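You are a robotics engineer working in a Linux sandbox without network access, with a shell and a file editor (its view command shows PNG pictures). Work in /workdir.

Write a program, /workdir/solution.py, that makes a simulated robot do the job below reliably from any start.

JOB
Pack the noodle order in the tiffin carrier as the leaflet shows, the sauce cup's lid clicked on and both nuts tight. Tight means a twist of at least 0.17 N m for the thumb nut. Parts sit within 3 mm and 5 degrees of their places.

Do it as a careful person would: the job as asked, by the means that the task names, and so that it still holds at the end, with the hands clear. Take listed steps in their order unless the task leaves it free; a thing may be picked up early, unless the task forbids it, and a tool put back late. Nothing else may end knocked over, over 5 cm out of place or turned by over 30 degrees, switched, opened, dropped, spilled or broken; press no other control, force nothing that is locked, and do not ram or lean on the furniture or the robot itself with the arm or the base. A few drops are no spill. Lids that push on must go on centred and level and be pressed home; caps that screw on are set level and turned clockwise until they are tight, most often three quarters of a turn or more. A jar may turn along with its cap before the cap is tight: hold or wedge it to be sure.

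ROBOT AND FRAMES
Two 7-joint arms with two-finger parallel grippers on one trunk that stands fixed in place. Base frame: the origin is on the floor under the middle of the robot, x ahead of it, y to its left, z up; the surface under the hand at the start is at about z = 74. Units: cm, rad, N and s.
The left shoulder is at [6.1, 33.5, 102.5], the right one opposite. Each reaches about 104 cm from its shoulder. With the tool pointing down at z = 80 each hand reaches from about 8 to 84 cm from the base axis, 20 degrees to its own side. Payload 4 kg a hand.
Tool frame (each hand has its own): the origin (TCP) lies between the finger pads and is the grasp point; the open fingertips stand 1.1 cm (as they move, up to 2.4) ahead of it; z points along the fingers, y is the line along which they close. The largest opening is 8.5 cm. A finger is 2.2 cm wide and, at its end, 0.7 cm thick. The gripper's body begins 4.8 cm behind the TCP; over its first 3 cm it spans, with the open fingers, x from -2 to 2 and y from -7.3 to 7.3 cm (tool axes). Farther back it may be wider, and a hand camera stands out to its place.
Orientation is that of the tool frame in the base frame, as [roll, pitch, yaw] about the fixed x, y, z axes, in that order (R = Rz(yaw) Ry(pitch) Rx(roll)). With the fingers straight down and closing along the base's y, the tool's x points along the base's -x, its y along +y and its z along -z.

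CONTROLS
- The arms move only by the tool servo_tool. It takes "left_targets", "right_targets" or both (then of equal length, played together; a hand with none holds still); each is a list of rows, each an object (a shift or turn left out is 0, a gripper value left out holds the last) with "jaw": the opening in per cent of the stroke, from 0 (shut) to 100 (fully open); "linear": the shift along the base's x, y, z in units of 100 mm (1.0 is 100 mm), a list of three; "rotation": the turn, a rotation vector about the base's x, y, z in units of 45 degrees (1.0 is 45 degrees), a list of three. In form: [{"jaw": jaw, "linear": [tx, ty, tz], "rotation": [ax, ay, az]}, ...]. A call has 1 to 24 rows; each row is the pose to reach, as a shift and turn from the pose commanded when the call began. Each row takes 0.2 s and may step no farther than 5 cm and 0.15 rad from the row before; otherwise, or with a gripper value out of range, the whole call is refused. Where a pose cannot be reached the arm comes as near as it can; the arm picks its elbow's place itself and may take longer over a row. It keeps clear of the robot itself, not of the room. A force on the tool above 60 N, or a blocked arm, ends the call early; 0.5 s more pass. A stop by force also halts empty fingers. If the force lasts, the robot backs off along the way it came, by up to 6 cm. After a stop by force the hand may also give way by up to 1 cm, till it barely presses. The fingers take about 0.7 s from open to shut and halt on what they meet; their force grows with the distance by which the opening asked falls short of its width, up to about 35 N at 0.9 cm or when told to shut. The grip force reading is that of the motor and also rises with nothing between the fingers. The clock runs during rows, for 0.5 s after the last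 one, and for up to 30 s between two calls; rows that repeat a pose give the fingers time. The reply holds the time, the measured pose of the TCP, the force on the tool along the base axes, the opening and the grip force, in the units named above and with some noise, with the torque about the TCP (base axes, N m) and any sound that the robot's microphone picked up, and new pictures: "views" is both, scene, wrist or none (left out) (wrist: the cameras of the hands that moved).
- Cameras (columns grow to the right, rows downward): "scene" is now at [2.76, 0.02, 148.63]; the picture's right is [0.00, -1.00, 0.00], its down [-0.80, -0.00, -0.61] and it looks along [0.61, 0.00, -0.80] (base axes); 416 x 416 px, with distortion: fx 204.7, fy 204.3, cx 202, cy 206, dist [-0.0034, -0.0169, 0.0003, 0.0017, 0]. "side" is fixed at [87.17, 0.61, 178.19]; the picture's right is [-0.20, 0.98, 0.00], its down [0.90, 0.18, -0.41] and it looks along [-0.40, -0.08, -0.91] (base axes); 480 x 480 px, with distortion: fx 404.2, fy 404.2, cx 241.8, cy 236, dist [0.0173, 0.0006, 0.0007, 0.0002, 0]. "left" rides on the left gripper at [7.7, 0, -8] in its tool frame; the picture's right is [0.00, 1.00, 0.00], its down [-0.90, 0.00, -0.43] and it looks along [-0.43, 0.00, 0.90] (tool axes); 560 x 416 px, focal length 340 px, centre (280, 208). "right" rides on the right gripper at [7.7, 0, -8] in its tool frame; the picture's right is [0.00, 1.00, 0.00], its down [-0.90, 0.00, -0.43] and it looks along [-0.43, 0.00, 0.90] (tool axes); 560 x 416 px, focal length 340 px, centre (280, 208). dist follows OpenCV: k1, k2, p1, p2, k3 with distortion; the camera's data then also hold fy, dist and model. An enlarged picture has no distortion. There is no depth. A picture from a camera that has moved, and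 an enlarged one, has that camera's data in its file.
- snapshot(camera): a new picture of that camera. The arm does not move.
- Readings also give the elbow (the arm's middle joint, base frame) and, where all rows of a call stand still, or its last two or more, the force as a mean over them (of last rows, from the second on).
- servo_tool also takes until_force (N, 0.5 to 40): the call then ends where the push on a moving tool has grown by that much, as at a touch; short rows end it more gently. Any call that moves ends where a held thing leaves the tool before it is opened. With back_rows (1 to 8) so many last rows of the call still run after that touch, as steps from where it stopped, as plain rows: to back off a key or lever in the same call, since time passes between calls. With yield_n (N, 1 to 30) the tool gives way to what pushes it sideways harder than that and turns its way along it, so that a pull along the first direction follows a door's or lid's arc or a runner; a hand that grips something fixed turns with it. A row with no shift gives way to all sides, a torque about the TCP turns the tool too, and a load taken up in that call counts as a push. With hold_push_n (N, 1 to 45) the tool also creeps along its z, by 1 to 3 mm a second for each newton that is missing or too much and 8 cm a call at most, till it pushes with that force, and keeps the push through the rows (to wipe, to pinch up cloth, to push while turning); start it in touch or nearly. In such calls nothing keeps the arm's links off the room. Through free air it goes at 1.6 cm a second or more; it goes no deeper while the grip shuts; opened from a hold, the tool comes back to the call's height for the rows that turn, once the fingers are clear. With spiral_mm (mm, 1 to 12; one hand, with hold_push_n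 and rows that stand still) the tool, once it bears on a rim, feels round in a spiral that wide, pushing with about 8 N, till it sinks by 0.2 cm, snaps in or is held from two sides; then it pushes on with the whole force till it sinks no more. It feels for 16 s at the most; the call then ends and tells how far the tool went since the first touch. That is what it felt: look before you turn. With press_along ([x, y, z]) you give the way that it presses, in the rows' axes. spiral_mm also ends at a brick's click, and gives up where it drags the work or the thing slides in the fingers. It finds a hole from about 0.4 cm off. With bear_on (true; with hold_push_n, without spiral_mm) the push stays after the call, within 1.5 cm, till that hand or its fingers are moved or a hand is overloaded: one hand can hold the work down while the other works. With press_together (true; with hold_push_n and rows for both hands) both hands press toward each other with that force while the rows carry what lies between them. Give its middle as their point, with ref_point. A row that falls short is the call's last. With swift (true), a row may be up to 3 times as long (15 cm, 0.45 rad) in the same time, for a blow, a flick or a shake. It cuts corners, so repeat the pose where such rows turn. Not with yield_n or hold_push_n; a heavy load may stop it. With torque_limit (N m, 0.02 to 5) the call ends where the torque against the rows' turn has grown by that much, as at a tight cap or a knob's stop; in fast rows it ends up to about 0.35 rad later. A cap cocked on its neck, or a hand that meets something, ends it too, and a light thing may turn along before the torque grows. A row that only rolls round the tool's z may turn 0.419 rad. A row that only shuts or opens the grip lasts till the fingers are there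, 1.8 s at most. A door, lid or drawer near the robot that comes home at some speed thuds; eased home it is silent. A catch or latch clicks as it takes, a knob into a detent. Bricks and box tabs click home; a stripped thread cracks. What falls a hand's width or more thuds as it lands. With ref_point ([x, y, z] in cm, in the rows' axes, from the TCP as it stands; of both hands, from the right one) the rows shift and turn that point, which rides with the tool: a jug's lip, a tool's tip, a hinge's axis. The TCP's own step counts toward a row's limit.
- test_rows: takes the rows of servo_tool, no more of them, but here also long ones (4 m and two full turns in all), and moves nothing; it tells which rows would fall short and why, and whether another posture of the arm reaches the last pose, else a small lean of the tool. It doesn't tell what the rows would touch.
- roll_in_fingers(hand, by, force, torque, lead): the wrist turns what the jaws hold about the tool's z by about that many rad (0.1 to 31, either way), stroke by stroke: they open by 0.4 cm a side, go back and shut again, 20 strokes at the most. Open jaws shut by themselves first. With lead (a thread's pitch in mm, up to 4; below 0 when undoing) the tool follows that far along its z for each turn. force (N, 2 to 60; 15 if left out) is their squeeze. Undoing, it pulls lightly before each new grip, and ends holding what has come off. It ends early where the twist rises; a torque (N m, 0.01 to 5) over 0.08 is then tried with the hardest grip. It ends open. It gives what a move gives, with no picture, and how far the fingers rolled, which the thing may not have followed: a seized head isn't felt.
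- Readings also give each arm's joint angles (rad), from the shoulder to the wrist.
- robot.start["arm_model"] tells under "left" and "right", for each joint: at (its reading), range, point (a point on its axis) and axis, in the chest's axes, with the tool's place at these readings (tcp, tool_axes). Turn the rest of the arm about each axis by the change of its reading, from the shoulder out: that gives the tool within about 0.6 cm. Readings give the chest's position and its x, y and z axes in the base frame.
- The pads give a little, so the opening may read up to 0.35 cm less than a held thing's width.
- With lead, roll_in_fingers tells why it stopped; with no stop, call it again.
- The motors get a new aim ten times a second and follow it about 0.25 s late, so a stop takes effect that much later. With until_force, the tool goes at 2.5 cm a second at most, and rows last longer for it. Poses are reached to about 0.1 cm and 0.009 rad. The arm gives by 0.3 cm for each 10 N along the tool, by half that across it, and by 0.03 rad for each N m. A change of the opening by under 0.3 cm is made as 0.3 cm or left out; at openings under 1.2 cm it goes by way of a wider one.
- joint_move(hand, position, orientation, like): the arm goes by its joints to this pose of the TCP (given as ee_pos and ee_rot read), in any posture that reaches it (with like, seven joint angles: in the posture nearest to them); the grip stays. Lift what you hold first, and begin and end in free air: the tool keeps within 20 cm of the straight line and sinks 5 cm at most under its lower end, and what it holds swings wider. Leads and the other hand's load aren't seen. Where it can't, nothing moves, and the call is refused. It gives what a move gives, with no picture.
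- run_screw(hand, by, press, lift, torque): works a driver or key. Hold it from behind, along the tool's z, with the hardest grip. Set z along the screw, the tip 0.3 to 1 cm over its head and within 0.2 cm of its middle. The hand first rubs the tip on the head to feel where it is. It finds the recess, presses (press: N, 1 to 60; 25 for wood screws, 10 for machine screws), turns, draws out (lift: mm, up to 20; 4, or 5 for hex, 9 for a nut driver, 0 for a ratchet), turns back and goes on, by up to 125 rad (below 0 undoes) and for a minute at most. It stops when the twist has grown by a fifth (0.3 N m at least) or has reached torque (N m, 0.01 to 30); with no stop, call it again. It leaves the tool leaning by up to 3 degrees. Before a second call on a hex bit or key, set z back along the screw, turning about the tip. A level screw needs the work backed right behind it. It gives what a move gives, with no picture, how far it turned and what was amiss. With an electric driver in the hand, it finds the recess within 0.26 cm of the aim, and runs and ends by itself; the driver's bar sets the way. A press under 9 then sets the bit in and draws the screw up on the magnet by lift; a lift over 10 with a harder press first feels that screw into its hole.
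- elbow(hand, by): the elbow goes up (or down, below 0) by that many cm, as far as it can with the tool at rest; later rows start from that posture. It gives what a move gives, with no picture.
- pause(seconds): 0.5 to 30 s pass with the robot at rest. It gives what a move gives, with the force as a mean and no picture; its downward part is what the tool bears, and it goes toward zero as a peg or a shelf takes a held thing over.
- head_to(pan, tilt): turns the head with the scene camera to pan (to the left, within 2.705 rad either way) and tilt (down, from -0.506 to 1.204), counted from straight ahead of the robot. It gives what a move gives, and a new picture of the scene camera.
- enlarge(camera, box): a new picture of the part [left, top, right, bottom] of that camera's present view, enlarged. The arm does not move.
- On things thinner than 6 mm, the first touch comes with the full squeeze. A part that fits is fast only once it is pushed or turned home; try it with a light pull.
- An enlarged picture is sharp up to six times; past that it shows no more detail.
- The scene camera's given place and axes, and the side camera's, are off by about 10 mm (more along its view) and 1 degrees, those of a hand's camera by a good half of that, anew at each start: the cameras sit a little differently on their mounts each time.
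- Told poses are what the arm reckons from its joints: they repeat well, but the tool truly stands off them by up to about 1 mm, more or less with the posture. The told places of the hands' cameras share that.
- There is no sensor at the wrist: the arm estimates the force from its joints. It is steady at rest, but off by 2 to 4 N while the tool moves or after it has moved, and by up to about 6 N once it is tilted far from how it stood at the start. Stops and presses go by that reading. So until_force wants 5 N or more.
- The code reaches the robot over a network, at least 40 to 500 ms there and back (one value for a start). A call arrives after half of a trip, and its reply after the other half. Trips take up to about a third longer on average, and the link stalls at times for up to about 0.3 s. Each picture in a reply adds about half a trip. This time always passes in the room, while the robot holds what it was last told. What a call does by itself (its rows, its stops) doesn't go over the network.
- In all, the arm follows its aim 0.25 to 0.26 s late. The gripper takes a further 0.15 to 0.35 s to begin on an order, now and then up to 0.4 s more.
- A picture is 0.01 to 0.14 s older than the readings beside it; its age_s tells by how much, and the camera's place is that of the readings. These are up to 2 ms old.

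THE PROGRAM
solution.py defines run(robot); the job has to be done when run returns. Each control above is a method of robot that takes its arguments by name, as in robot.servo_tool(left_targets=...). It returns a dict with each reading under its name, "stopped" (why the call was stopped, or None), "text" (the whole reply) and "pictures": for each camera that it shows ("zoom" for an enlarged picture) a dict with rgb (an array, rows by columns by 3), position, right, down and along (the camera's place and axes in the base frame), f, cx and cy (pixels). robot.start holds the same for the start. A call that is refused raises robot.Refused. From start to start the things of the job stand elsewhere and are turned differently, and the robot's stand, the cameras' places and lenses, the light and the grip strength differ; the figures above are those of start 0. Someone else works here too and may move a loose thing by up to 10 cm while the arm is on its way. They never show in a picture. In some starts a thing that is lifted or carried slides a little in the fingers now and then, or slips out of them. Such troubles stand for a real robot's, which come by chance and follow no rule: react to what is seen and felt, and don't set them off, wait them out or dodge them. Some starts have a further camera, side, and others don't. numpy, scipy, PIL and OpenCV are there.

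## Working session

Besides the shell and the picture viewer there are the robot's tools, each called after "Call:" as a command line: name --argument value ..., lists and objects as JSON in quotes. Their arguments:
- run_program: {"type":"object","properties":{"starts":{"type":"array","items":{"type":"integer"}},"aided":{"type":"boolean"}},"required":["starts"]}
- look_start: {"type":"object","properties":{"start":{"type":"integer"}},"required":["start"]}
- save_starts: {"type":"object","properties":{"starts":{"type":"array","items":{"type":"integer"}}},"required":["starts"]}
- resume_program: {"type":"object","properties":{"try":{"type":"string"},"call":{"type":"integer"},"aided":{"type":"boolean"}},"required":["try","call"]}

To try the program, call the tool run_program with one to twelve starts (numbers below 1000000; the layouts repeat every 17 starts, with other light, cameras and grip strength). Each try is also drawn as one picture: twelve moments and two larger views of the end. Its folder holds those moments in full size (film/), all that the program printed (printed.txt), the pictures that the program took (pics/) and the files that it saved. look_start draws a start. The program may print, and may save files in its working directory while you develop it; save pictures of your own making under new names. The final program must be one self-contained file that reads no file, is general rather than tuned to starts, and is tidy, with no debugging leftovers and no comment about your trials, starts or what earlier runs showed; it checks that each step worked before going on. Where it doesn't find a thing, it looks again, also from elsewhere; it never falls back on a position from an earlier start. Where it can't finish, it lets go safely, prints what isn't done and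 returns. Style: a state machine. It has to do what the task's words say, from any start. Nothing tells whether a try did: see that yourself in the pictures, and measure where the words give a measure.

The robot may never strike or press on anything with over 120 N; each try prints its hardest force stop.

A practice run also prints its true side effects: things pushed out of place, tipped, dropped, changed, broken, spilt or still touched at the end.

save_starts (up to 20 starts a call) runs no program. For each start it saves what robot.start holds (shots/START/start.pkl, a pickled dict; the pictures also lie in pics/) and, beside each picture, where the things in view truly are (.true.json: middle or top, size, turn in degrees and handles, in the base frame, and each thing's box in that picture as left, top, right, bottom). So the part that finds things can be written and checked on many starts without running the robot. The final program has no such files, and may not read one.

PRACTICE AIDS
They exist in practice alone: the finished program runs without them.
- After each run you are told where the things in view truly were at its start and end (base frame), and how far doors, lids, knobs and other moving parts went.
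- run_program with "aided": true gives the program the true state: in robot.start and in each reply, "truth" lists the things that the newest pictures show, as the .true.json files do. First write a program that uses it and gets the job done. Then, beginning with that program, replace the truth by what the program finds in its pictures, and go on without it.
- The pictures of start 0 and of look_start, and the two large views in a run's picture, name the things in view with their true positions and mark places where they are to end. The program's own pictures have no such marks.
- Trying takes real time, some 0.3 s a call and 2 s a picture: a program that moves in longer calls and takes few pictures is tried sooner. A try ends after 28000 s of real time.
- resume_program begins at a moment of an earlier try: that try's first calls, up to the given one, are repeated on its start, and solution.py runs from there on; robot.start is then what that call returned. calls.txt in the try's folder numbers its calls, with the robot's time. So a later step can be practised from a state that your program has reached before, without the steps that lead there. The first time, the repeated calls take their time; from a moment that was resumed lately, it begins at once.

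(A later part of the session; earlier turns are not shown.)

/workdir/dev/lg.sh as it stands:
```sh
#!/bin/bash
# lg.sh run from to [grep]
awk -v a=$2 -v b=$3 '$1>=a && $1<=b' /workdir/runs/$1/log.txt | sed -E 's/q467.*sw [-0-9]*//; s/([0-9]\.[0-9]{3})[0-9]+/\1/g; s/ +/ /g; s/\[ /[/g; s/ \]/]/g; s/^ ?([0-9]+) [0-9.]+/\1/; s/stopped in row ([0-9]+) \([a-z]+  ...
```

```bash
cd /workdir; grep -n "== TIGHTEN\|SETBACK" runs/030_start47/log.txt | cut -c1-100; a=$(grep -m1 "== TIGHTEN" runs/030_start47/log.txt | awk '{print $1}'); L=1 W=170 dev/lg.sh 030_start47 $a 600 | sed -E 's/ lean \[[^]]*\]//' | awk '{k++} k<22 || (k>52)' | head -120
```

```text
234: 134  236.5 SETBACK the noodle nest has not come along
610: 341  544.0 == TIGHTEN first nut wall 713
667: 388  743.0 == TIGHTEN second nut wall 1094
726: 442  997.2 SETBACK the fingers have missed the nut
735: 448 1009.9 == TIGHTEN second nut wall 1644
765: 468 1052.4 == TIGHTEN first nut wall 1697
341 match 1.00 <57.62 -12.42 92.57 yaw 117.0 tilt 0.1> moved [-0.01 0.06 -0.08] [-0.07 0.03 -0.03]
341 TRUTH thumb nut [58.3, 1.1, 93.3] 137.0 0 [92.6, 94.0]
341 TRUTH thumb nut [57.6, -12.5, 93.3] -37.0 0 [92.6, 94.0]
341 ERROR second nut <0.06 -0.02 -0.08 yaw -0.0 tilt 0.1> base <57.96 -5.69 74.00 yaw 87.1 tilt 0.0>
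341 TRUTH tiffin frame [58.0, -5.7, 83.6] 87.0 0 [74.0, 93.3]
341 == TIGHTEN first nut
342 r [39.96 -42.01 105.96] yaw 117.2 F [0.8 1.3 -1.1] Tz -0.08 op 8.53 0.2 
343 l [49.47 20.72 101.3] yaw 173.8 F [-0.1 1.4 -0.1] Tz -0.03 op 8.53 0.1 
344 l [58.32 1.07 97.1] yaw 86.7 F [-0.5 0.8 -0.6] Tz -0.13 op 8.53 0.0 
345 match 0.60 <58.14 -5.67 74.00 yaw 87.2 tilt 0.0> moved [0.18 0.02 -0.] [-0. 0. 0.01]
345 match 0.60 <58.14 -5.67 74.00 yaw 87.2 tilt 0.0> moved [0.18 0.02 -0.] [-0. -0. 0.01]
345 TRUTH tiffin frame [58.0, -5.7, 83.6] 87.0 0 [74.0, 93.3]
346 match 0.98 <58.43 1.09 92.56 yaw 87.2 tilt 0.0> moved [-0.04 -0.03 -0.] [-0. -0. 0.]
346 TRUTH thumb nut [58.3, 1.1, 93.3] 137.0 0 [92.6, 94.0]
346 TRUTH thumb nut [57.6, -12.5, 93.3] -37.0 0 [92.6, 94.0]
347 r [57.81 -12.94 98.07] yaw 87.1 F [0.7 -0.1 -1.2] Tz 0.04 op 3.27 0.0 
348 l [58.47 1.13 96.87] yaw 133.3 F [-0.3 1.3 -0.7] Tz 0.01 op 3.32 0.0 
349 r [57.81 -13.07 95.01] yaw 87.1 F [2.2 0.9 0.] Tz 0.13 op 3.27 0.1 
350 l [58.37 1.08 94.88] yaw 133.2 F [-0.2 0.6 1.9] Tz -0.03 op 3.32 0.0 
351 l [58.43 1.02 94.79] yaw 133.2 F [-0.52 1.18 1.38] Tz -0.12 op 2.32 30.8 
352 l [58.43 1.02 94.76] yaw 43.8 F [-0.2 -1.4 1.] Tz -0.06 op 2.32 30.8 
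384 l [58.45 1.09 97.47] yaw 44.1 F [-0.2 -0.6 -1.6] Tz -0.22 op 3.92 0.1 
385 r [57.78 -13.05 97.55] yaw 87.2 F [1.9 2.2 -2.1] Tz 0.13 op 3.89 0.0 
386 r [40.01 -42. 106.01] yaw 87.1 F [0.3 -0.3 -2.8] Tz -0.14 op 3.89 0.2 
387 l [58.42 1.03 97.08] yaw 87.1 F [-0.5 0.4 1.2] Tz -0.11 op 8.53 0.1 
388 match 0.52 <58.47 1.10 92.43 yaw 87.2 tilt 0.0> moved [0.04 0. 0.26] [0. 0. -0.]
388 match 0.72 <58.54 1.12 92.39 yaw 87.2 tilt 0.0> moved [0.11 0.03 0.21] [-0. 0. -0.]
388 TRUTH thumb nut [58.4, 1.2, 92.9] -133.0 0 [92.2, 93.6]
388 TRUTH thumb nut [57.6, -12.3, 93.3] -38.0 0 [92.6, 94.0]
388 TRUTH tiffin frame [58.0, -5.5, 83.6] 87.0 0 [74.0, 93.3]
388 == TIGHTEN second nut
389 l [39.98 42.12 105.97] yaw 87.0 F [0. 0.2 -0.3] Tz -0.04 op 8.53 0.0 
390 r [49.29 -26.65 101.32] yaw -178.9 F [-0.1 0.8 -3.5] Tz -0.12 op 8.53 0.0 
391 r [57.76 -12.44 97.07] yaw -93.2 F [0.7 0.5 -1.3] Tz -0.01 op 8.53 0.1 
392 match 0.66 <58.12 -5.65 74.00 yaw 85.9 tilt 0.0> moved [-0.02 0.01 -0.] [-0. 0. -1.21]
392 match 0.65 <58.11 -5.65 74.00 yaw 86.0 tilt 0.0> moved [-0.03 0.01 0.] [-0. -0. -1.17]
392 TRUTH tiffin frame [58.0, -5.5, 83.6] 87.0 0 [74.0, 93.3]
393 match 0.98 <57.64 -12.33 92.57 yaw 85.9 tilt 0.0> moved [0. 0.1 0.] [0. 0. -0.]
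393 TRUTH thumb nut [58.4, 1.2, 92.9] -133.0 0 [92.2, 93.6]
393 TRUTH thumb nut [57.6, -12.3, 93.3] -38.0 0 [92.6, 94.0]
394 l [49.67 21.06 101.82] yaw -179.7 F [-0.9 2.3 1.6] Tz -0.05 op 3.27 0.1 
395 l [58.64 1.56 98.01] yaw -94.2 F [0.8 1.5 1.3] Tz -0.14 op 3.27 0.0 
396 r [57.7 -12.42 96.8] yaw -47.1 F [0.8 -0.4 -0.5] Tz 0.01 op 3.32 0.1 
397 l [58.67 1.75 95.08] yaw -94.3 F [0.9 1.1 2.6] Tz -0.02 op 3.27 0.0 
398 r [57.58 -12.28 94.93] yaw -47.2 F [0.5 -0.7 -1.1] Tz -0.08 op 3.32 0.0 
399 r [57.67 -12.3 94.82] yaw -46.6 F [-0.34 -0.88 -2.08] Tz 0.01 op 2.35 29.0 
400 r [57.66 -12.31 94.8] yaw -136.1 F [0.1 -0.1 -1.4] Tz -0.05 op 2.35 28.6 
401 r [57.68 -12.33 94.83] yaw -47.2 F [-0.16 -0.08 -2.92] Tz 0.06 op 2.35 30.8 
402 r [57.62 -12.32 94.81] yaw -136.6 F [0.7 0.2 -2.6] Tz -0.11 op 2.35 30.5 
403 r [57.72 -12.35 94.86] yaw -46.9 F [0.31 -0.33 -1.37] Tz -0.07 op 2.35 31.0 
404 r [57.63 -12.38 94.85] yaw -136.3 F [0.1 0.4 -2.8] Tz -0.03 op 2.35 31.1 
405 r [57.69 -12.32 94.91] yaw -47.0 F [0.73 0.46 -2.56] Tz 0.03 op 2.32 30.7 
406 r [57.66 -12.34 94.88] yaw -136.1 F [-0.4 0.7 -4.1] Tz -0.11 op 2.32 30.5 
407 r [57.68 -12.31 94.84] yaw -47.0 F [-0.05 1.01 -3.55] Tz 0.00 op 2.4 28.6 
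408 r [57.7 -12.3 94.81] yaw -136.5 F [-0.3 0.7 -2.8] Tz 0.02 op 2.4 29.0 
409 r [57.64 -12.27 94.83] yaw -47.1 F [1.04 2.04 -0.78] Tz 0.00 op 2.27 30.9 
410 r [57.67 -12.32 94.8] yaw -136.4 F [0.4 -0.1 -1.9] Tz -0.07 op 2.27 30.1 
411 r [57.54 -12.32 94.95] yaw -47.1 F [1.63 1.43 -3.28] Tz -0.10 op 2.4 29.2 
412 r [57.62 -12.33 94.96] yaw -136.5 F [1.9 -0.2 -2.3] Tz -0.05 op 2.4 28.5 
413 r [57.58 -12.36 94.93] yaw -47.0 F [-0.81 -1.54 -0.8] Tz -0.07 op 2.27 30.8 
414 r [57.59 -12.37 94.85] yaw -136.2 F [-0.9 0.2 -0.8] Tz -0.03 op 2.27 30.7 
415 r [57.6 -12.39 94.8] yaw -47.2 F [-0.28 -0.44 -0.32] Tz 0.04 op 2.4 28.7 
416 r [57.6 -12.37 94.78] yaw -136.5 F [-0.4 -1.2 -2.4] Tz 0.10 op 2.4 29.0 
417 r [57.61 -12.34 94.83] yaw -46.9 F [-0.99 -0.3 -2.01] Tz -0.05 op 2.27 30.8 
418 r [57.74 -12.35 94.8] yaw -136.4 F [1.1 -3.9 -2.3] Tz -0.04 op 2.27 31.4 
419 r [57.55 -12.25 94.89] yaw -46.8 F [-0.35 -0.41 -2.96] Tz -0.05 op 2.4 30.8 
420 r [57.65 -12.31 94.88] yaw -136.3 F [0.2 -2.4 -2.4] Tz -0.04 op 2.4 30.7 
421 r [57.48 -12.38 94.87] yaw -46.9 F [-0.85 -0.27 -0.47] Tz -0.09 op 2.27 31.1 
422 r [57.62 -12.4 94.82] yaw -136.6 F [0.9 -3.5 -2.6] Tz -0.09 op 2.27 30.7 
423 r [57.45 -12.32 94.9] yaw -46.6 F [-1.25 0.12 -2.2] Tz 0.01 op 2.4 31.0 
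424 r [57.69 -12.32 94.85] yaw -136.2 F [2.4 -1.3 0.] Tz 0.01 op 2.4 30.9 
425 r [57.46 -12.3 94.85] yaw -47.0 F [0.02 -0.44 -2.76] Tz -0.04 op 2.27 31.4 
426 r [57.67 -12.32 94.85] yaw -136.3 F [2.1 -1.2 -2.2] Tz -0.02 op 2.27 30.7 
427 r [57.37 -12.27 94.82] yaw -46.9 F [-1.43 -0.83 -0.95] Tz -0.08 op 2.4 29.1 
428 r [57.47 -12.28 94.81] yaw -136.6 F [0.2 -1.6 -2.4] Tz -0.06 op 2.4 29.0 
429 r [57.62 -12.44 94.95] yaw -47.0 F [-1.88 -1.96 -1.24] Tz 0.04 op 2.32 30.9 
430 r [57.68 -12.55 94.84] yaw -136.2 F [-1.6 -4.3 -1.1] Tz -0.02 op 2.32 31.1 
431 r [57.59 -12.21 94.92] yaw -46.9 F [-1.1 -1.3 -0.81] Tz -0.16 op 2.4 28.8 
432 r [57.73 -12.18 94.87] yaw -97.5 F [0.3 1.2 -1.9] Tz 0.05 op 2.4 29.1 S13 TQ
433 r [57.75 -12.34 94.9] yaw -135.8 F [3.1 -2. -2.3] Tz 0.03 op 2.4 29.1 
434 r [57.58 -12.35 94.88] yaw -46.5 F [-3.31 -2.39 -1.72] Tz -0.09 op 2.32 31.1 
435 r [57.67 -12.37 94.8] yaw -136.0 F [2.5 -0.4 -2.2] Tz -0.09 op 2.32 30.6 
436 r [57.52 -12.37 94.91] yaw -47.3 F [-0.73 -1.09 -0.13] Tz -0.07 op 2.35 30.8 
437 r [57.66 -12.45 94.8] yaw -136.6 F [0.9 -2.9 -3.9] Tz -0.07 op 2.35 31.1 
438 r [57.49 -12.32 94.9] yaw -46.8 F [-2.22 -1.66 -1.3] Tz -0.05 op 2.4 30.6 
439 r [57.59 -12.35 94.8] yaw -136.0 F [-0.3 -5.3 -2.5] Tz -0.05 op 2.4 31.2 
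440 r [57.58 -12.21 94.98] yaw -46.9 F [-2.09 -1.42 -0.91] Tz -0.05 op 2.24 30.8 
441 r [57.34 -11.91 95.02] yaw -134.7 F [-2.3 -1.4 -3.5] Tz -0.10 op 1.97 30.8 S21 TQ
442 r [57.94 -12.12 95.02] yaw -47.5 F [3.55 0.37 -1.71] Tz -0.29 op 0.92 30.8 
442 SETBACK the fingers have missed the nut
442 == RECOVER second nut
443 l pause [58.74 1.79 95.1] yaw -94.3 F [0.54 0.66 1.89] Tz -0.04 op 3.27 0.1 
444 r pause [57.93 -12.13 95.02] yaw -47.5 F [6.42 2.42 -0.41] Tz -0.32 op 0.92 30.6 
445 l [58.74 1.79 95.1] yaw -94.3 F [0.55 0.66 1.88] Tz -0.06 op 4.16 0.0 
446 r [57.98 -12.21 94.99] yaw -47.4 F [4.14 -0.43 -2.41] Tz -0.13 op 1.76 0.1 
447 l [39.99 41.98 106.06] yaw -94.2 F [-1.1 0.3 -0.2] Tz -0.15 op 4.16 0.1 
448 r [39.62 -42.09 105.89] yaw -46.9 F [2.3 2.6 -1.7] Tz 0.09 op 1.81 0.1 
448 == TIGHTEN second nut
449 r [57.67 -12.4 97.08] yaw -94.1 F [1.4 0.4 -3.4] Tz 0.01 op 8.48 0.1 
450 match 0.34 <57.81 -5.75 74.00 yaw 85.6 tilt 0.0> moved [-0.31 -0.1 -0.] [-0. 0. -0.35]
450 match 0.52 <57.51 -9.70 74.00 yaw 86.1 tilt 0.0> moved [-0.61 -4.05 -0.] [0. 0. 0.11]
450 TRUTH tiffin frame [57.6, -9.5, 83.6] 86.0 0 [74.0, 93.3]
451 match 0.72 <57.07 -16.39 92.05 yaw 86.1 tilt 0.0> moved [0.02 0.1 0.] [-0. 0. -0.]
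451 match 0.72 <57.07 -16.39 92.05 yaw 86.1 tilt 0.0> moved [0.02 0.1 -0.] [0. -0. -0.]
451 TRUTH thumb nut [58.1, -2.8, 92.9] -164.0 0 [92.2, 93.6]
451 TRUTH thumb nut [57.1, -16.3, 92.8] -75.0 0 [92.1, 93.5]
452 l [57.99 -2.35 98.] yaw -94.1 F [0.39 0.56 1.] Tz -0.16 op 3.27 0.1 
453 r [57.07 -16.45 96.83] yaw -48.4 F [1.7 -0.2 -2.6] Tz -0.07 op 3.27 0.1 
454 l [58.05 -2.38 95.03] yaw -94.1 F [-0.2 0.3 2.1] Tz -0.01 op 3.27 0.0 
455 r [57.08 -16.35 94.79] yaw -48.4 F [0.5 1.7 -1.6] Tz 0.06 op 3.27 0.1 
456 r [57.15 -16.33 94.84] yaw -48.0 F [0.89 2.77 -1.88] Tz -0.03 op 2.35 30.9 
457 r [57.02 -16.31 94.81] yaw -125.5 F [-1. 0.2 -1.5] Tz 0.17 op 2.35 30.4 S19 TQ
458 r [57.08 -16.27 94.82] yaw -137.1 F [0.3 0.6 -3.] Tz 0.05 op 2.4 30.4 
459 r [57.05 -16.38 94.75] yaw -48.5 F [0.28 1.84 -2.54] Tz 0.01 op 2.27 31.2 
460 r [57.01 -16.34 94.75] yaw -50.4 F [-0.3 1.9 -2.1] Tz -0.35 op 2.27 31.1 S2 TQ
461 r [57. -16.31 94.77] yaw -52.1 F [0.3 0.3 -1.8] Tz -0.30 op 2.27 31.0 S2 TQ
462 r [57. -16.31 94.77] yaw -51.5 F [0.34 0.47 -1.86] Tz -0.10 op 3.92 0.0 
463 l [58.06 -2.37 95.06] yaw -94.1 F [-0.14 0.1 2.04] Tz -0.05 op 3.89 0.1 
464 r [57.01 -16.29 97.25] yaw -51.5 F [0.1 1.3 -2.3] Tz -0.10 op 3.92 0.0 
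465 l [58.03 -2.32 97.58] yaw -94.1 F [-0.6 0.2 0.3] Tz -0.15 op 3.89 0.1 
```

```bash
cd /workdir; ls; wc -l dev/src/*.py; cat dev/lg.sh; cat dev/src/70_job.py
```

```text
dev
pics
runs
shots
solution.py
start0
    25 dev/src/05_debug.py
   120 dev/src/10_math.py
    77 dev/src/15_hull.py
   233 dev/src/20_arm.py
    69 dev/src/25_outline.py
   211 dev/src/30_view.py
    64 dev/src/35_mount.py
   194 dev/src/40_parts.py
    76 dev/src/50_find.py
   103 dev/src/55_scene.py
   261 dev/src/60_plan.py
   673 dev/src/70_job.py
  2106 total
#!/bin/bash
# lg.sh run from to [grep]
awk -v a=$2 -v b=$3 '$1>=a && $1<=b' /workdir/runs/$1/log.txt | sed -E 's/q467.*sw [-0-9]*//; s/([0-9]\.[0-9]{3})[0-9]+/\1/g; s/ +/ /g; s/\[ /[/g; s/ \]/]/g; s/^ ?([0-9]+) [0-9.]+/\1/; s/stopped in row ([0-9]+) \([a-z]+ hand\):/S\1/; s/the torque grew by the amount asked.*/TQ/; s/ wall [0-9]+//; s/ servo//' | grep -v '== CHOOSE\|== PLAN' | grep -E "${4:-.}" | if [ -z "$L" ]; then sed -E 's/ lean \[[^]]*\]//; s/ Tz [-0-9.]+//'; else cat; fi | cut -c1-${W:-190}


# ---------------------------------------------------------------- the job

class State(enum.Enum):
    START = 'start'
    SURVEY = 'survey'
    CHOOSE = 'choose'
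    FIND = 'find'
    CALIBRATE = 'calibrate'
    PLAN = 'plan_step'
    SIGHT = 'sight'
    TAKE = 'take'
    SET_DOWN = 'set_down'
    THREAD = 'thread'
    SET_IN = 'set_in'
    SET_ON = 'set_on'
    PRESS = 'press'
    CHECK = 'check'
    CORRECT = 'correct'
    TIGHTEN = 'tighten'
    RECOVER = 'recover'
    FINISH = 'finish'
    END = 'end'


class Lost(Setback):
    """A part is not where it was last seen."""

    def __init__(self, part):
        super().__init__('the %s is not where it was' % part.name)
        self.part = part


class Step:
    """A part goes on in some way, centred on its base or on the rod of one side, to lie at the height of its seat."""

    def __init__(self, text, part, way, base, seat, side=0, drop=0.0):
        self.text, self.part, self.way, self.base = text, part, way, base
        self.seat, self.side, self.drop = TABLE + seat, side, drop
        self.done, self.rounds = False, 0
        self.looks = 0           # how often the part may yet be looked for in its place
        self.failures = []       # the arms and poses with which this step has gone wrong
        self.flaw = None         # what is amiss with it and can't be helped


def leaflet_steps(scene):
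    frame, (green, yellow, red) = scene.frame, scene.tins
    first, second, third = BASE_TOP + TIN_PITCH * np.arange(3)
    return [Step('stand the frame within reach', frame, State.SET_DOWN, frame, 0),
            Step('green tin on the rods', green, State.THREAD, frame, first),
            Step('skewer in the green tin', scene.skewer, State.SET_IN, green, first + TIN_FLOOR, drop=0.52),
            Step('yellow tin on the rods', yellow, State.THREAD, frame, second),
            Step('noodle nest in the yellow tin', scene.nest, State.SET_IN, yellow, second + TIN_FLOOR),
            Step('red tin on the rods', red, State.THREAD, frame, third),
            Step('sauce cup in the red tin', scene.cup, State.SET_IN, red, third + TIN_FLOOR),
            Step('cup lid on the cup', scene.cap, State.SET_IN, scene.cup, third + TIN_FLOOR + 2.2),
            Step('cup lid clicked on', scene.cap, State.PRESS, red, third + TIN_FLOOR + 2.1),
            Step('tiffin lid on the red tin', scene.lid, State.SET_IN, red, LID_SEAT),
            Step('handle on the rods', scene.handle, State.THREAD, frame, HANDLE_SEAT),
            Step('nut on the left rod', scene.nuts[0], State.SET_ON, frame, NUT_START, 1),
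            Step('nut on the right rod', scene.nuts[1], State.SET_ON, frame, NUT_START, -1),
            Step('left nut run down', scene.nuts[0], State.TIGHTEN, frame, NUT_SEAT + 0.15, 1),
            Step('right nut tight', scene.nuts[1], State.TIGHTEN, frame, NUT_SEAT, -1),
            Step('left nut tight', scene.nuts[0], State.TIGHTEN, frame, NUT_SEAT, 1)]


HIGH = TABLE + 32        # the height of the TCP at which the hands clear everything on the table
SURVEY = {'left': ((40, 38, -45), (63, 38, -35), (58, 14, -40), (38, 14, -55)),
          'right': ((40, -46, 45), (65, -46, 30), (62, -22, 45), (38, -22, 55))}
DITHER = [vec(0, 0, 0)] * 2 + [0.14 * heading(angle) for angle in np.radians((90, 270, 0, 180))]
TIGHT = 0.25             # the torque, in N m, that a nut has to stand
SWING = 0.8              # how far the fingers turn to either side on a nut, clear of the handle's grip
ROUNDS = 12              # how often a step is begun before it is given up


def over_nut(place, tips, yaw=0.0):
    """The pose of a hand upright over a nut, with its fingertips so high above the table."""
    return tool_pose(vec(*place[:2], TABLE + tips + tips_ahead(HOLDS[NUT].width)), yaw)


class Job:
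    """The state machine. Each state is a method that gives the next state."""

    def __init__(self, robot):
        self.arms = [Arm(robot, 'left'), Arm(robot, 'right')]
        self.scene = Scene()
        self.steps = leaflet_steps(self.scene)
        self.step = self.plan = None
        self.held = None         # the pose of the planned part in the tool's axes, while it is in the hand
        self.lost = []           # the parts that have to be looked for
        self.misses = []
        self.survey_views = []

    def run(self):
        state, setbacks, bumps = State.START, 0, 0
        while state is not State.END:
            _TAG[0] = state.name + ' ' + (self.step.part.name if self.step else '')  #D
            dbg('==', _TAG[0])  #D
            try:
                state = getattr(self, state.value)()
                if state is State.CHOOSE:
                    setbacks = 0
            except Setback as setback:
                print('%s: %s' % (state.name, setback))
                dbg('SETBACK', setback)  #D
                self.note(setback)
                setbacks, bumps = setbacks + 1, bumps + isinstance(setback, Bump)
                state = State.RECOVER if setbacks < 5 and bumps < 4 else State.FINISH

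    def note(self, setback):
        """Keeps in mind what has to be done otherwise after this setback."""
        plan = self.plan
        if plan and plan.part is self.step.part:
            self.step.failures += [(plan.arm, pose @ plan.grip.pose) for pose in (plan.start, plan.target)]
        if isinstance(setback, Lost):
            self.lose(setback.part)
        if isinstance(setback, Bump):
            self.lose(*(part for part in self.scene.parts if not part.packed))

    def lose(self, *parts):
        self.lost += [part for part in parts if part not in self.lost]

    # ---- getting about

    def other(self, arm):
        return self.arms[1 - self.arms.index(arm)]

    def travel(self, arm, goal, jaw=None, floor=ENTRY):
        load = self.plan.part if self.held is not None and arm is self.plan.arm else None
        body = Body(max(arm.opening, jaw or 0), load and load.shape, self.held)
        arm.follow(route(arm, goal, body, self.scene.points(load), floor), jaw)
        arm.raise_elbow()

    def park(self, arm, floor=ENTRY):
        spot = tool_pose((40, arm.sign * 42, HIGH), -arm.sign * rad(45))
        if norm(arm.pose.p - spot.p) > 3:
            kept = tool_pose(spot.p, yaw_and_lean(arm.pose)[0])
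            handy = arm.margin(kept) > 3 and abs(arm.wound_yaw(kept) - arm.yaw_now()) < 1
            self.travel(arm, kept if handy else spot, floor=floor)
        arm.untangle()

    def go(self, arm, goal, jaw=None, floor=ENTRY):
        """Takes an arm to the goal, the other one out of its way."""
        self.park(self.other(arm))
        self.travel(arm, goal, jaw, floor)

    def clear_hands(self):
        """Opens both hands a little, and only then takes them away."""
        for arm in self.arms:
            if arm.opening < STROKE - 1 and arm.pose.p[2] < HIGH - 1:
                arm.grip(arm.opening + 0.9)
        for arm in self.arms:
            self.park(arm)

    def circle(self, arm, target, distances):
        """Takes the camera to one viewpoint after another, each on a new side of the target."""
        sides = []

        def merit(option):
            pose, awkwardness = option
            return 3 * min([abs(wrap(pose.yaw - yaw)) for yaw in sides] + [1.2]) - awkwardness
        for distance in distances:
            options = viewpoints(arm, target, distance, self.scene.points())
            if options:
                self.go(arm, max(options, key=merit)[0], STROKE)
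                sides.append(arm.pose.yaw)
                yield

    def place(self):
        """Where the present step's part belongs."""
        step, frame = self.step, self.scene.frame.pose
        middle = frame((self.scene.rod(step.side) * ROD_X, 0, 0)) if step.side else step.base.pose.p
        return upright(middle, frame.yaw).at_height(step.seat)

    def aim(self):
        """The planned pose of the part at its place, as that was last seen."""
        place, planned = self.place(), self.plan.target
        yaw = planned.yaw if self.plan.part.shape.round else planned.yaw + wrap(place.yaw - planned.yaw, math.pi)
        return upright(place.p, yaw)

    def load(self):
        return self.plan.arm.pose @ self.held

    # ---- looking

    def match(self, shape, pose, view, slack, frame=None):
        """Finds a thing of this shape near the pose in a close view, or gives None."""
        jobs, best, least = [(shape.outline, view.blended(shape.blend) if shape.blend else view)], None, 0.45
        middle = NEST_TOP / 2 * UP
        if shape is NEST and slack[2]:       # it may lie aslant, but only its middle counts
            slack, frame = vec(*slack[:3], 0.15, 0.15, 0), Pose(pose(middle), (frame or pose).R)
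        for leeway in (vec(*slack), 3 * vec(*slack)):
            blurs = np.geomspace(max(0.15, 0.4 * leeway[0]), 0.08, 5)
            found = search(jobs, pose, leeway, blurs, frame or pose)[0]
            found, share = fit(jobs, found, leeway, (0.15, 0.1, 0.06, 0.04), frame or found)
            dbg('   match %.2f' % share, found, 'moved', found.p - pose.p, np.degrees(rotvec_of(found.R @ pose.R.T)))  #D
            if share > least:
                best, least = found, share + 0.1
            if least > 0.85:
                break
        return pose.moved(best(middle) - pose(middle)) if best and shape is NEST else best

    def sight_carrier(self, arm):
        scene = self.scene
        pose = self.match(scene.carrier_shape(), scene.frame.pose, arm.snapshot(), (0.4, 0.4, 0, 0, 0, 0.04))
        _truth(scene.frame, scene.frame.pose.up(9))  #D
        if pose is None:
            raise Lost(scene.frame)
        scene.move_carrier(pose)

    def sight_tips(self, arm, sides):
        frame = self.scene.frame.pose
        free = min(1.5, ROD_TOP + TABLE - self.step.seat - 0.1 if self.step.side else 1.5)
        jobs = [(partial(tip_outline, side=s, length=free),
                 arm.zoom(frame([(s * ROD_X, 0, ROD_TOP), (s * ROD_X, 0, ROD_TOP - 2)]), 25)) for s in sides]
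        pose, share = fit(jobs, frame, (0.2, 0.2, 0, 0, 0, 0.02 * (len(sides) - 1)), (0.2, 0.15, 0.1, 0.05, 0.03))
        dbg('   tips %.2f' % share, pose, 'moved', pose.p - frame.p, '%.2f' % math.degrees(wrap(pose.yaw - frame.yaw)))  #D
        if share < 0.4:
            raise Lost(self.scene.frame)
        self.scene.move_carrier(pose)

    def sight_nut(self, arm, pose, slack):
        pose = self.match(NUT, pose, arm.zoom(pose(NUT.skin), 30), slack)
        _truth(self.step.part)  #D
        if pose is None:
            raise Lost(self.scene.frame)
        self.step.part.pose = pose

    def look_down(self, aside=0.0):
        """Holds the open hand over the place as it will hold the part there."""
        arm = self.plan.arm
        pose = self.aim().at_height(ENTRY) @ self.plan.grip.pose
        self.go(arm, max((pose.moved(s * aside * pose.R[:, 1]) for s in SIDES), key=arm.margin), STROKE)

    def inspect_load(self):
        """Looks how the part lies in the hand."""
        plan, before = self.plan, self.load()
        arm, axis = plan.arm, before.R[:, 2]
        along = unit(np.cross(arm.pose.R[:, 1], axis))
        hinge = Pose(before((0, 0, plan.grip.pose.p[2] - 1.6)), np.c_[along, np.cross(axis, along), axis])
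        view = arm.zoom(before(plan.part.shape.skin), 35)
        pose = self.match(plan.part.shape, before, view, plan.hold.play, hinge)
        _truth(plan.part, before)  #D
        if pose is None:
            raise Setback('the %s does not lie in the hand as it should' % plan.part.name)
        ray, shift = unit(before.p - view.camera.p), pose.p - before.p
        if plan.part.shape is NEST or norm(np.cross(ray, shift)) < 0.1 and norm(shift) < 0.35:
            pose = pose.moved(-ray * (ray @ shift))          # one view tells little of the distance
        self.held = arm.pose.inv() @ pose

    def watch_carrier(self):
        """Makes sure, with the part in hand, that the carrier is still where it was sighted."""
        scene, plan = self.scene, self.plan
        view = plan.arm.snapshot().cover(plan.part.shape.hull, self.load())
        jobs = [(scene.carrier_shape().outline, view)]
        if sum(len(trace.points) for trace in traces_of(jobs, scene.frame.pose, 0.1)) > 20:
            pose, share = fit(jobs, scene.frame.pose, (0.2, 0.2, 0, 0, 0, 0.01), (0.25, 0.15, 0.08, 0.05))
            dbg('   guard %.2f' % share, pose.p - scene.frame.pose.p, sum(len(trace.points) for trace in traces_of(jobs, pose, 0.1)))  #D
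            if share < 0.25 or norm(pose.p - scene.frame.pose.p) > 0.45:
                raise Lost(scene.frame)

    # ---- handling

    def bring_over(self):
        """Carries the part over its place. Gives the pose in which it is to be let go."""
        plan, aim = self.plan, self.aim().up(self.step.drop)
        self.go(plan.arm, aim.at_height(ENTRY) @ self.held.inv())
        self.inspect_load()
        self.watch_carrier()
        if self.step.drop:
            aim = aim.up(max(0.0, (aim @ plan.grip.pose).p[2] - (aim @ self.held.inv()).p[2]))
        tool = aim @ self.held.inv()
        askew = norm(rotvec_of(self.held.R @ plan.grip.pose.R))
        dbg('   aim', aim, 'askew %.3f gap %.2f' % (askew, Body(plan.hold.narrow).gap(tool, self.scene.points(plan.part))))  #D
        if askew > 0.25 or Body(plan.hold.narrow).gap(tool, self.scene.points(plan.part)) < 0:
            raise Setback('the %s has slid too far in the fingers' % plan.part.name)
        return aim

    def lower_load(self, aim, height, level=0.0, force=6):
        """Lowers the part to the height, its middle at this level over the aim's. Gives the height that it reaches."""
        arm = self.plan.arm
        arm.lower(arm.pose.p + aim.at_height(height)(level * UP) - self.load()(level * UP), force)
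        dbg('   load at', self.load(), 'wanted %.2f' % height)  #D
        return self.load().p[2]

    def unpack(self, part):
        """Notes that all the steps of this part have to be done again."""
        part.packed = False
        for step in self.steps:
            step.done = step.done and step.part is not part
< truncated lines 316-400 >
            if arm.calibrated:
                continue
            tin = min(tins, key=lambda tin: norm(tin.pose.p - arm.shoulder))
            jobs = [(tin_outline, arm.zoom(tin.points(), 20)) for _ in self.circle(arm, tin.pose(5 * UP), (22, 30) * 2)]
            pose = search(jobs, tin.pose, (0.6, 0.6, 0, 0, 0, 0.07), (0.4, 0.3, 0.2))[0]
            mount, pose = refined_mount(arm.mount, arm.pad_jobs, jobs, pose)
            shares = [support(traces_of([job], pose, 0.05)) for job in jobs]
            dbg('   mount', mount.p - CAMERA.p, 1000 * rotvec_of(mount.R @ CAMERA.R.T), 'change', mount.p - arm.mount.p, 1000 * rotvec_of(mount.R @ arm.mount.R.T), np.array(shares), pose)  #D
            _truth(tin)  #D
            if len(shares) < 2 or min(shares) < 0.45:
                raise Lost(tin)
            arm.mount, arm.calibrated, tin.pose = mount, True, pose
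        for arm, view in self.survey_views:
            view.mount = arm.mount
        scene.refine([view for _, view in self.survey_views])
        self.survey_views = []
        return State.CHOOSE

    def plan_step(self):
        step, scene = self.step, self.scene
        if step.part is scene.frame:
            stations = Stations(self.arms, scene)
            step.done = stations.suits()
            if step.done:
                return State.CHOOSE
            self.plan = stations.plan(step.failures)
        else:
            on_table = step.part.pose.p[2] < TABLE + 1.2
            planner = Planner(self.arms, scene, step.part, step.failures)
            self.plan = planner.pack(self.place().up(step.drop), on_table)
        if self.plan is None:
            print('no way is free to carry the %s' % step.part.name)
            step.rounds += 2
            return State.SURVEY
        dbg('   plan', self.plan.arm.side, 'packs' * self.plan.packs, self.plan.start, '->', self.plan.target, 'lean %.0f' % math.degrees(math.pi - self.plan.grip.pose.tilt), self.plan.opening)  #D
        step.part.pose = self.plan.start
        return State.SIGHT if self.plan.packs else State.TAKE

    def sight(self):
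        """Measures the place with the same camera, and from the same side, that will see the part go there."""
        step, arm, scene = self.step, self.plan.arm, self.scene
        self.look_down(5.0 if step.part is scene.handle else 0.0)
        self.sight_carrier(arm)
        if step.base is scene.frame:
            self.sight_tips(arm, [scene.rod(step.side)] if step.side else SIDES)
        else:
            base = step.base
            pose = self.match(base.shape, base.pose, arm.zoom(base.points(), 20), (0.3, 0.3, 0, 0, 0, 0.01))
            _truth(base)  #D
            if pose is None:
                raise Lost(scene.frame)
            base.pose = pose
        return State.TAKE

    def take(self):
        plan = self.plan
        arm, part, hold = plan.arm, plan.part, plan.hold
        rise = hover_height(part.shape, plan.grip, plan.opening)

        def hover():
            return part.pose @ plan.grip.pose.up(rise)
        self.go(arm, hover(), plan.opening)
        view = arm.zoom(part.points(), 30)
        pose = self.match(part.shape, part.pose, view, part.shape.slack)
        _truth(part)  #D
        if pose is None:
            if any(miss.shape is part.shape and norm(miss.pose.p - part.pose.p) < 1.5 for miss in self.misses):
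                self.scene.phantoms.append(Part('', part.shape, part.pose))
            self.misses.append(Part('', part.shape, part.pose))
            raise Lost(part)
        if part.shape.blend:             # a food lies no lower than the table and no higher than the board
            ray = pose.p - view.camera.p
            pose = pose.moved(ray * (np.clip(pose.p[2], TABLE, TABLE + BOARD_TOP) - pose.p[2]) / ray[2])
        moved = np.linalg.norm(pose(part.shape.skin) - part.points(), axis=1).max()
        part.pose = plan.start = pose
        if moved > 1.2:
            return State.CHOOSE
        arm.move(hover())
        if arm.lower((pose @ plan.grip.pose).p, 8, pose.R[:, 2]) > 0.25:
            raise Lost(part)
        if not hold.close(arm):
            raise Lost(part)
        landing = (pose @ plan.grip.pose).inv()(arm.pose.p)
        self.held, part.packed = plan.grip.pose.inv().moved(-landing * vec(1, 0, 1)), False
        arm.move(arm.pose.up(2), step=1.0)
        if not hold.fits(arm):
            raise Setback('the %s has not come along' % part.name)
        return self.step.way if plan.packs else State.SET_DOWN

    def set_down(self):
        plan = self.plan
        floor = TABLE + 8 if plan.part is self.scene.frame else ENTRY
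        self.go(plan.arm, plan.target.up(2) @ self.held.inv(), floor=floor)
        if self.lower_load(plan.target, plan.target.p[2] - 0.3) > plan.target.p[2] + 1.2:
            print('the %s has come down on something' % plan.part.name)
            self.lose(plan.part)
        self.let_go(plan.target)
        if plan.part is self.scene.frame:
            self.lose(plan.part)
        return State.CHOOSE

    def thread(self):
        """Slips a part's two holes over the rods and lets it down to its seat."""
        plan, aim = self.plan, self.bring_over()
        level = EAR_TOP if plan.part.shape is TIN else BAR_TOP
        holes, flush = [(s * ROD_X, 0, level) for s in SIDES], TABLE + ROD_TOP - level

        def sink(pose, height):
            """Lowers the part. Gives how far it stays short of the height and how far it has slid in the fingers."""
            before = self.held(holes)
            self.lower_load(pose, height, level)
            self.inspect_load()
            dbg('   slid', np.linalg.norm(self.held(holes) - before, axis=1))  #D
            return (self.load()(holes)[:, 2].max() - level - height,
                    np.linalg.norm(self.held(holes) - before, axis=1).max())
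        for shift in DITHER:
            poise = aim.moved(shift).at_height(flush + 1.3)
            plan.arm.move(poise @ self.held.inv())
            self.inspect_load()
            if norm(rotvec_of(self.load().R @ poise.R.T)) > 0.01:
                plan.arm.move(poise @ self.held.inv())
            if max(sink(poise, flush - 0.4)) < 0.3:
                break
        else:
            raise Setback('the %s does not go onto the rods' % plan.part.name)
        above = min(flush - 0.4, aim.p[2] + 1.2)
        self.lower_load(aim.moved(shift / 2), above, level)
        for shift in DITHER:
            if sink(aim.moved(shift / 2), aim.p[2] - 0.15)[0] < 0.45:
                return self.leave_in_place()
            plan.arm.move(aim.at_height(above) @ self.held.inv(), step=0.4)
        raise Setback('the %s is stuck above its seat' % plan.part.name)

    def set_in(self):
        plan, aim = self.plan, self.bring_over()
        plan.arm.sounds.clear()
        plan.arm.move(*(aim.at_height(z) @ self.held.inv() for z in (ENTRY, aim.p[2] + 2.5)), step=3.0)
        if self.lower_load(aim, aim.p[2] - (0 if self.step.drop else 0.15)) > aim.p[2] + 0.45:
            raise Setback('the %s does not go down to its seat' % plan.part.name)
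        return self.leave_in_place()

    def press(self):
        """Pushes the cup's lid home with shut fingertips, harder each time, until it clicks."""
        arm, cap = self.plan.arm, self.scene.cap
        touch = cap.pose @ Grip((0, 0, CAP_TOP), 0).pose
        self.go(arm, touch.at_height(ENTRY + 2.4), 0)
        arm.move(touch.up(0.6), step=3.0)
        for force in (12, 16, 22, 28):
            arm.play([arm.pose.up(-depth) for depth in np.arange(1, 13) * 0.17], until_force=force)
            arm.move(touch.up(0.4))
            if any('snap' in sound or 'click' in sound for sound in arm.sounds):
                self.step.looks = 2
                return State.CHECK
        self.unpack(cap)
        raise Setback('the cup lid does not click')

    def set_on(self):
        """Sets a nut on its rod, down to where the thread begins."""
        aim, tip = self.bring_over(), TABLE + ROD_TOP
        for shift in DITHER[1:]:
            poise = aim.moved(shift).at_height(tip + 0.7)
            self.plan.arm.move(poise @ self.held.inv())
            if self.lower_load(poise, aim.p[2] - 0.05) < tip - 0.25:
                return self.leave_in_place()
        raise Setback('the nut does not go onto its rod')

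    def check(self):
        """Looks whether the part lies in its place."""
        step, arm = self.step, self.plan.arm
        part, base, loose = step.part, step.base, step.way in (State.SET_IN, State.PRESS)
        self.look_down(0.0 if step.looks == 2 else 3.0)
        step.looks -= 1
        if not loose:
            slack = (0.15, 0.15, 0.2, 0.005, 0.02, 0.01)
        else:
            slack = (0.6, 0.6, 0 if part.shape.blend else 0.05, 0, 0, 0 if part.shape.round else 0.1)
        points = self.aim()(part.shape.skin)
        view = arm.zoom(np.vstack([points, base.points()]) if base.shape is TIN else points, 25)
        pose = self.match(part.shape, self.aim(), view, slack)
        _truth(part, self.aim())  #D
        if pose is None:
            if not step.looks:
                self.unpack(part)
                self.lose(part)
            raise Lost(self.scene.frame)
        part.pose, part.packed, step.looks = pose, True, 0
        if base.shape is TIN:
            view.cover(part.shape.hull, pose)
            base.pose = fit([(tin_outline, view)], base.pose, (0.1, 0.1, 0, 0, 0, 0.005), (0.15, 0.08, 0.04))[0]
        error = self.aim().inv() @ pose
        dbg('   ERROR', part.name, error, 'base', base.pose)  #D
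        _truth(base, base.pose.up(5))  #D
        if part.shape is not NUT and (abs(error.p[2]) > 0.45 or error.tilt > 0.05):
            self.unpack(part)
            raise Setback('the %s does not lie flat on its seat' % part.name)
        off = loose * max(norm(error.p[:2]) / 0.3, abs(error.yaw) / rad(5))
        step.flaw = 'it lies off its place' if off > 1 else None
        if off > 0.55 and step.rounds < ROUNDS - 2:
            step.rounds += 2
            return State.CORRECT
        step.done = True
        return State.CHOOSE

    def correct(self):
        """Takes the part again where it lies in its tin, and shifts it to its place."""
        plan, step = self.plan, self.step
        arm, part, points, body = plan.arm, plan.part, self.scene.points(plan.part), Body(plan.hold.narrow)
        inwards = (self.aim().p - part.pose.p) * vec(1, 1, 0)
        options = []
        for spin in ALL_ROUND if part.shape.round else [0.0]:
            for inset in (0.0, 0.7):
                grip = upright((0, 0, step.drop), spin) @ plan.grip.pose
                along = grip.R[:, 0] * np.sign(inwards @ part.pose.R @ grip.R[:, 0])
                tool, goal = (pose @ grip.moved(inset * along) for pose in (part.pose, self.aim()))
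                room = min(body.gap(tool, points), body.gap(goal, points))
                if room > -0.1 and min(arm.margin(tool), arm.margin(tool.at_height(arm.pose.p[2]))) > 0.5:
                    options.append((min(room, 0.3) - 0.1 * abs(wrap(spin)) - 0.2 * inset, tool, goal))
        if not options:
            step.done = True
            return State.CHOOSE
        _, tool, goal = max(options, key=lambda option: option[0])
        self.go(arm, tool.at_height(arm.pose.p[2]), plan.hold.narrow)
        step.looks = 2
        arm.move(tool.up(3), step=3.0)
        if arm.lower(tool.p) < 0.25 and plan.hold.close(arm):
            arm.move(goal.up(0.3 * (not step.drop)), step=0.3)
            arm.lower(goal.p)
        return self.leave_in_place()

    def tighten(self):
        """Screws a nut down. The other hand's open fingers stand round the other nut, so that the carrier can't turn."""
        step, scene, nut = self.step, self.scene, self.step.part
        turner, holder = self.arms[::step.side]
        hold, rod, place = HOLDS[NUT], scene.rod(step.side), self.place().p
        across = max((scene.frame.pose.yaw + flip for flip in EITHER_WAY),
                     key=lambda yaw: min(turner.margin(over_nut(place, 19, yaw + s * SWING)) for s in SIDES))
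        self.go(turner, over_nut(place, 20.7, across), STROKE)
        self.sight_carrier(turner)
        self.sight_nut(turner, self.place().at_height(nut.pose.p[2]), (0.2, 0.2, 0, 0, 0, 0))
        fork = scene.frame.pose @ Grip((-rod * ROD_X, 0, NUT_SEAT + 0.45), hold.narrow, math.pi * (rod < 0), -0.5).pose
        self.travel(holder, fork.up(3), hold.narrow)
        grip, stops = over_nut(nut.pose.p, NUT_SEAT + 0.4, across + SWING), 3
        turner.follow(turner.path([grip.up(2)]), hold.narrow)
        if holder.lower(fork.p) > 0.25 or turner.lower(grip.p) > 0.25:
            raise Setback('the fingers do not get round the nuts')
        for _ in range(32):
            turner.stroke(grip, hold.width + vec(0.7, 0.35, 0, -hold.width))
            if not hold.fits(turner):
                raise Setback('the fingers have missed the nut')
            stops = turner.twist(2 * SWING, TIGHT, stops)
            nut.pose = nut.pose.at_height(max(TABLE + NUT_SEAT, nut.pose.p[2] - THREAD_PITCH * 2 * SWING / TURN))
            if not stops or nut.pose.p[2] < step.seat - 0.01:
                break
        for arm in (turner, holder):
            arm.grip(hold.narrow + 0.6)
        for arm in (turner, holder):
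            arm.move(arm.pose.up(2.5))
        self.park(holder)
        self.travel(turner, over_nut(grip.p, 20.7, across), STROKE)
        self.sight_nut(turner, nut.pose, (0.02, 0.02, 0.3, 0, 0, 0))
        _truth(scene.frame, scene.frame.pose.up(9))  #D
        step.done = nut.pose.p[2] < step.seat + 0.3 and (not stops or step.seat > TABLE + NUT_SEAT)
        return State.CHOOSE

    def recover(self):
        """Puts down what is in the hand, and clears the hands."""
        plan = self.plan
        for arm in self.arms:
            arm.call('pause', seconds=0.5)
        if self.held is not None:
            if plan.hold.fits(plan.arm):
                plan.target = plan.start
                return State.SET_DOWN
            plan.part.pose, self.held = upright(self.load().at_height(TABLE).p), None
            if plan.packs and norm((plan.part.pose.p - self.place().p)[:2]) < 4:
                self.step.looks = 1
            else:
                self.lose(plan.part)
        self.clear_hands()
        return State.CHOOSE

    def finish(self):
        try:
            if self.held is not None:
                self.plan.arm.lower(self.plan.arm.pose.p - (self.load().p[2] - TABLE) * UP)
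                self.held = None
            self.clear_hands()
        except Setback as setback:
            print('The hands may not be clear: %s' % setback)
        undone = [step.text + (' (%s)' % step.flaw if step.flaw else '') for step in self.steps
                  if step.flaw or not step.done]
        print('Not done: ' + '; '.join(undone) if undone else 'The order is packed and both nuts are tight.')
        return State.END


def run(robot):
    Job(robot).run()
```

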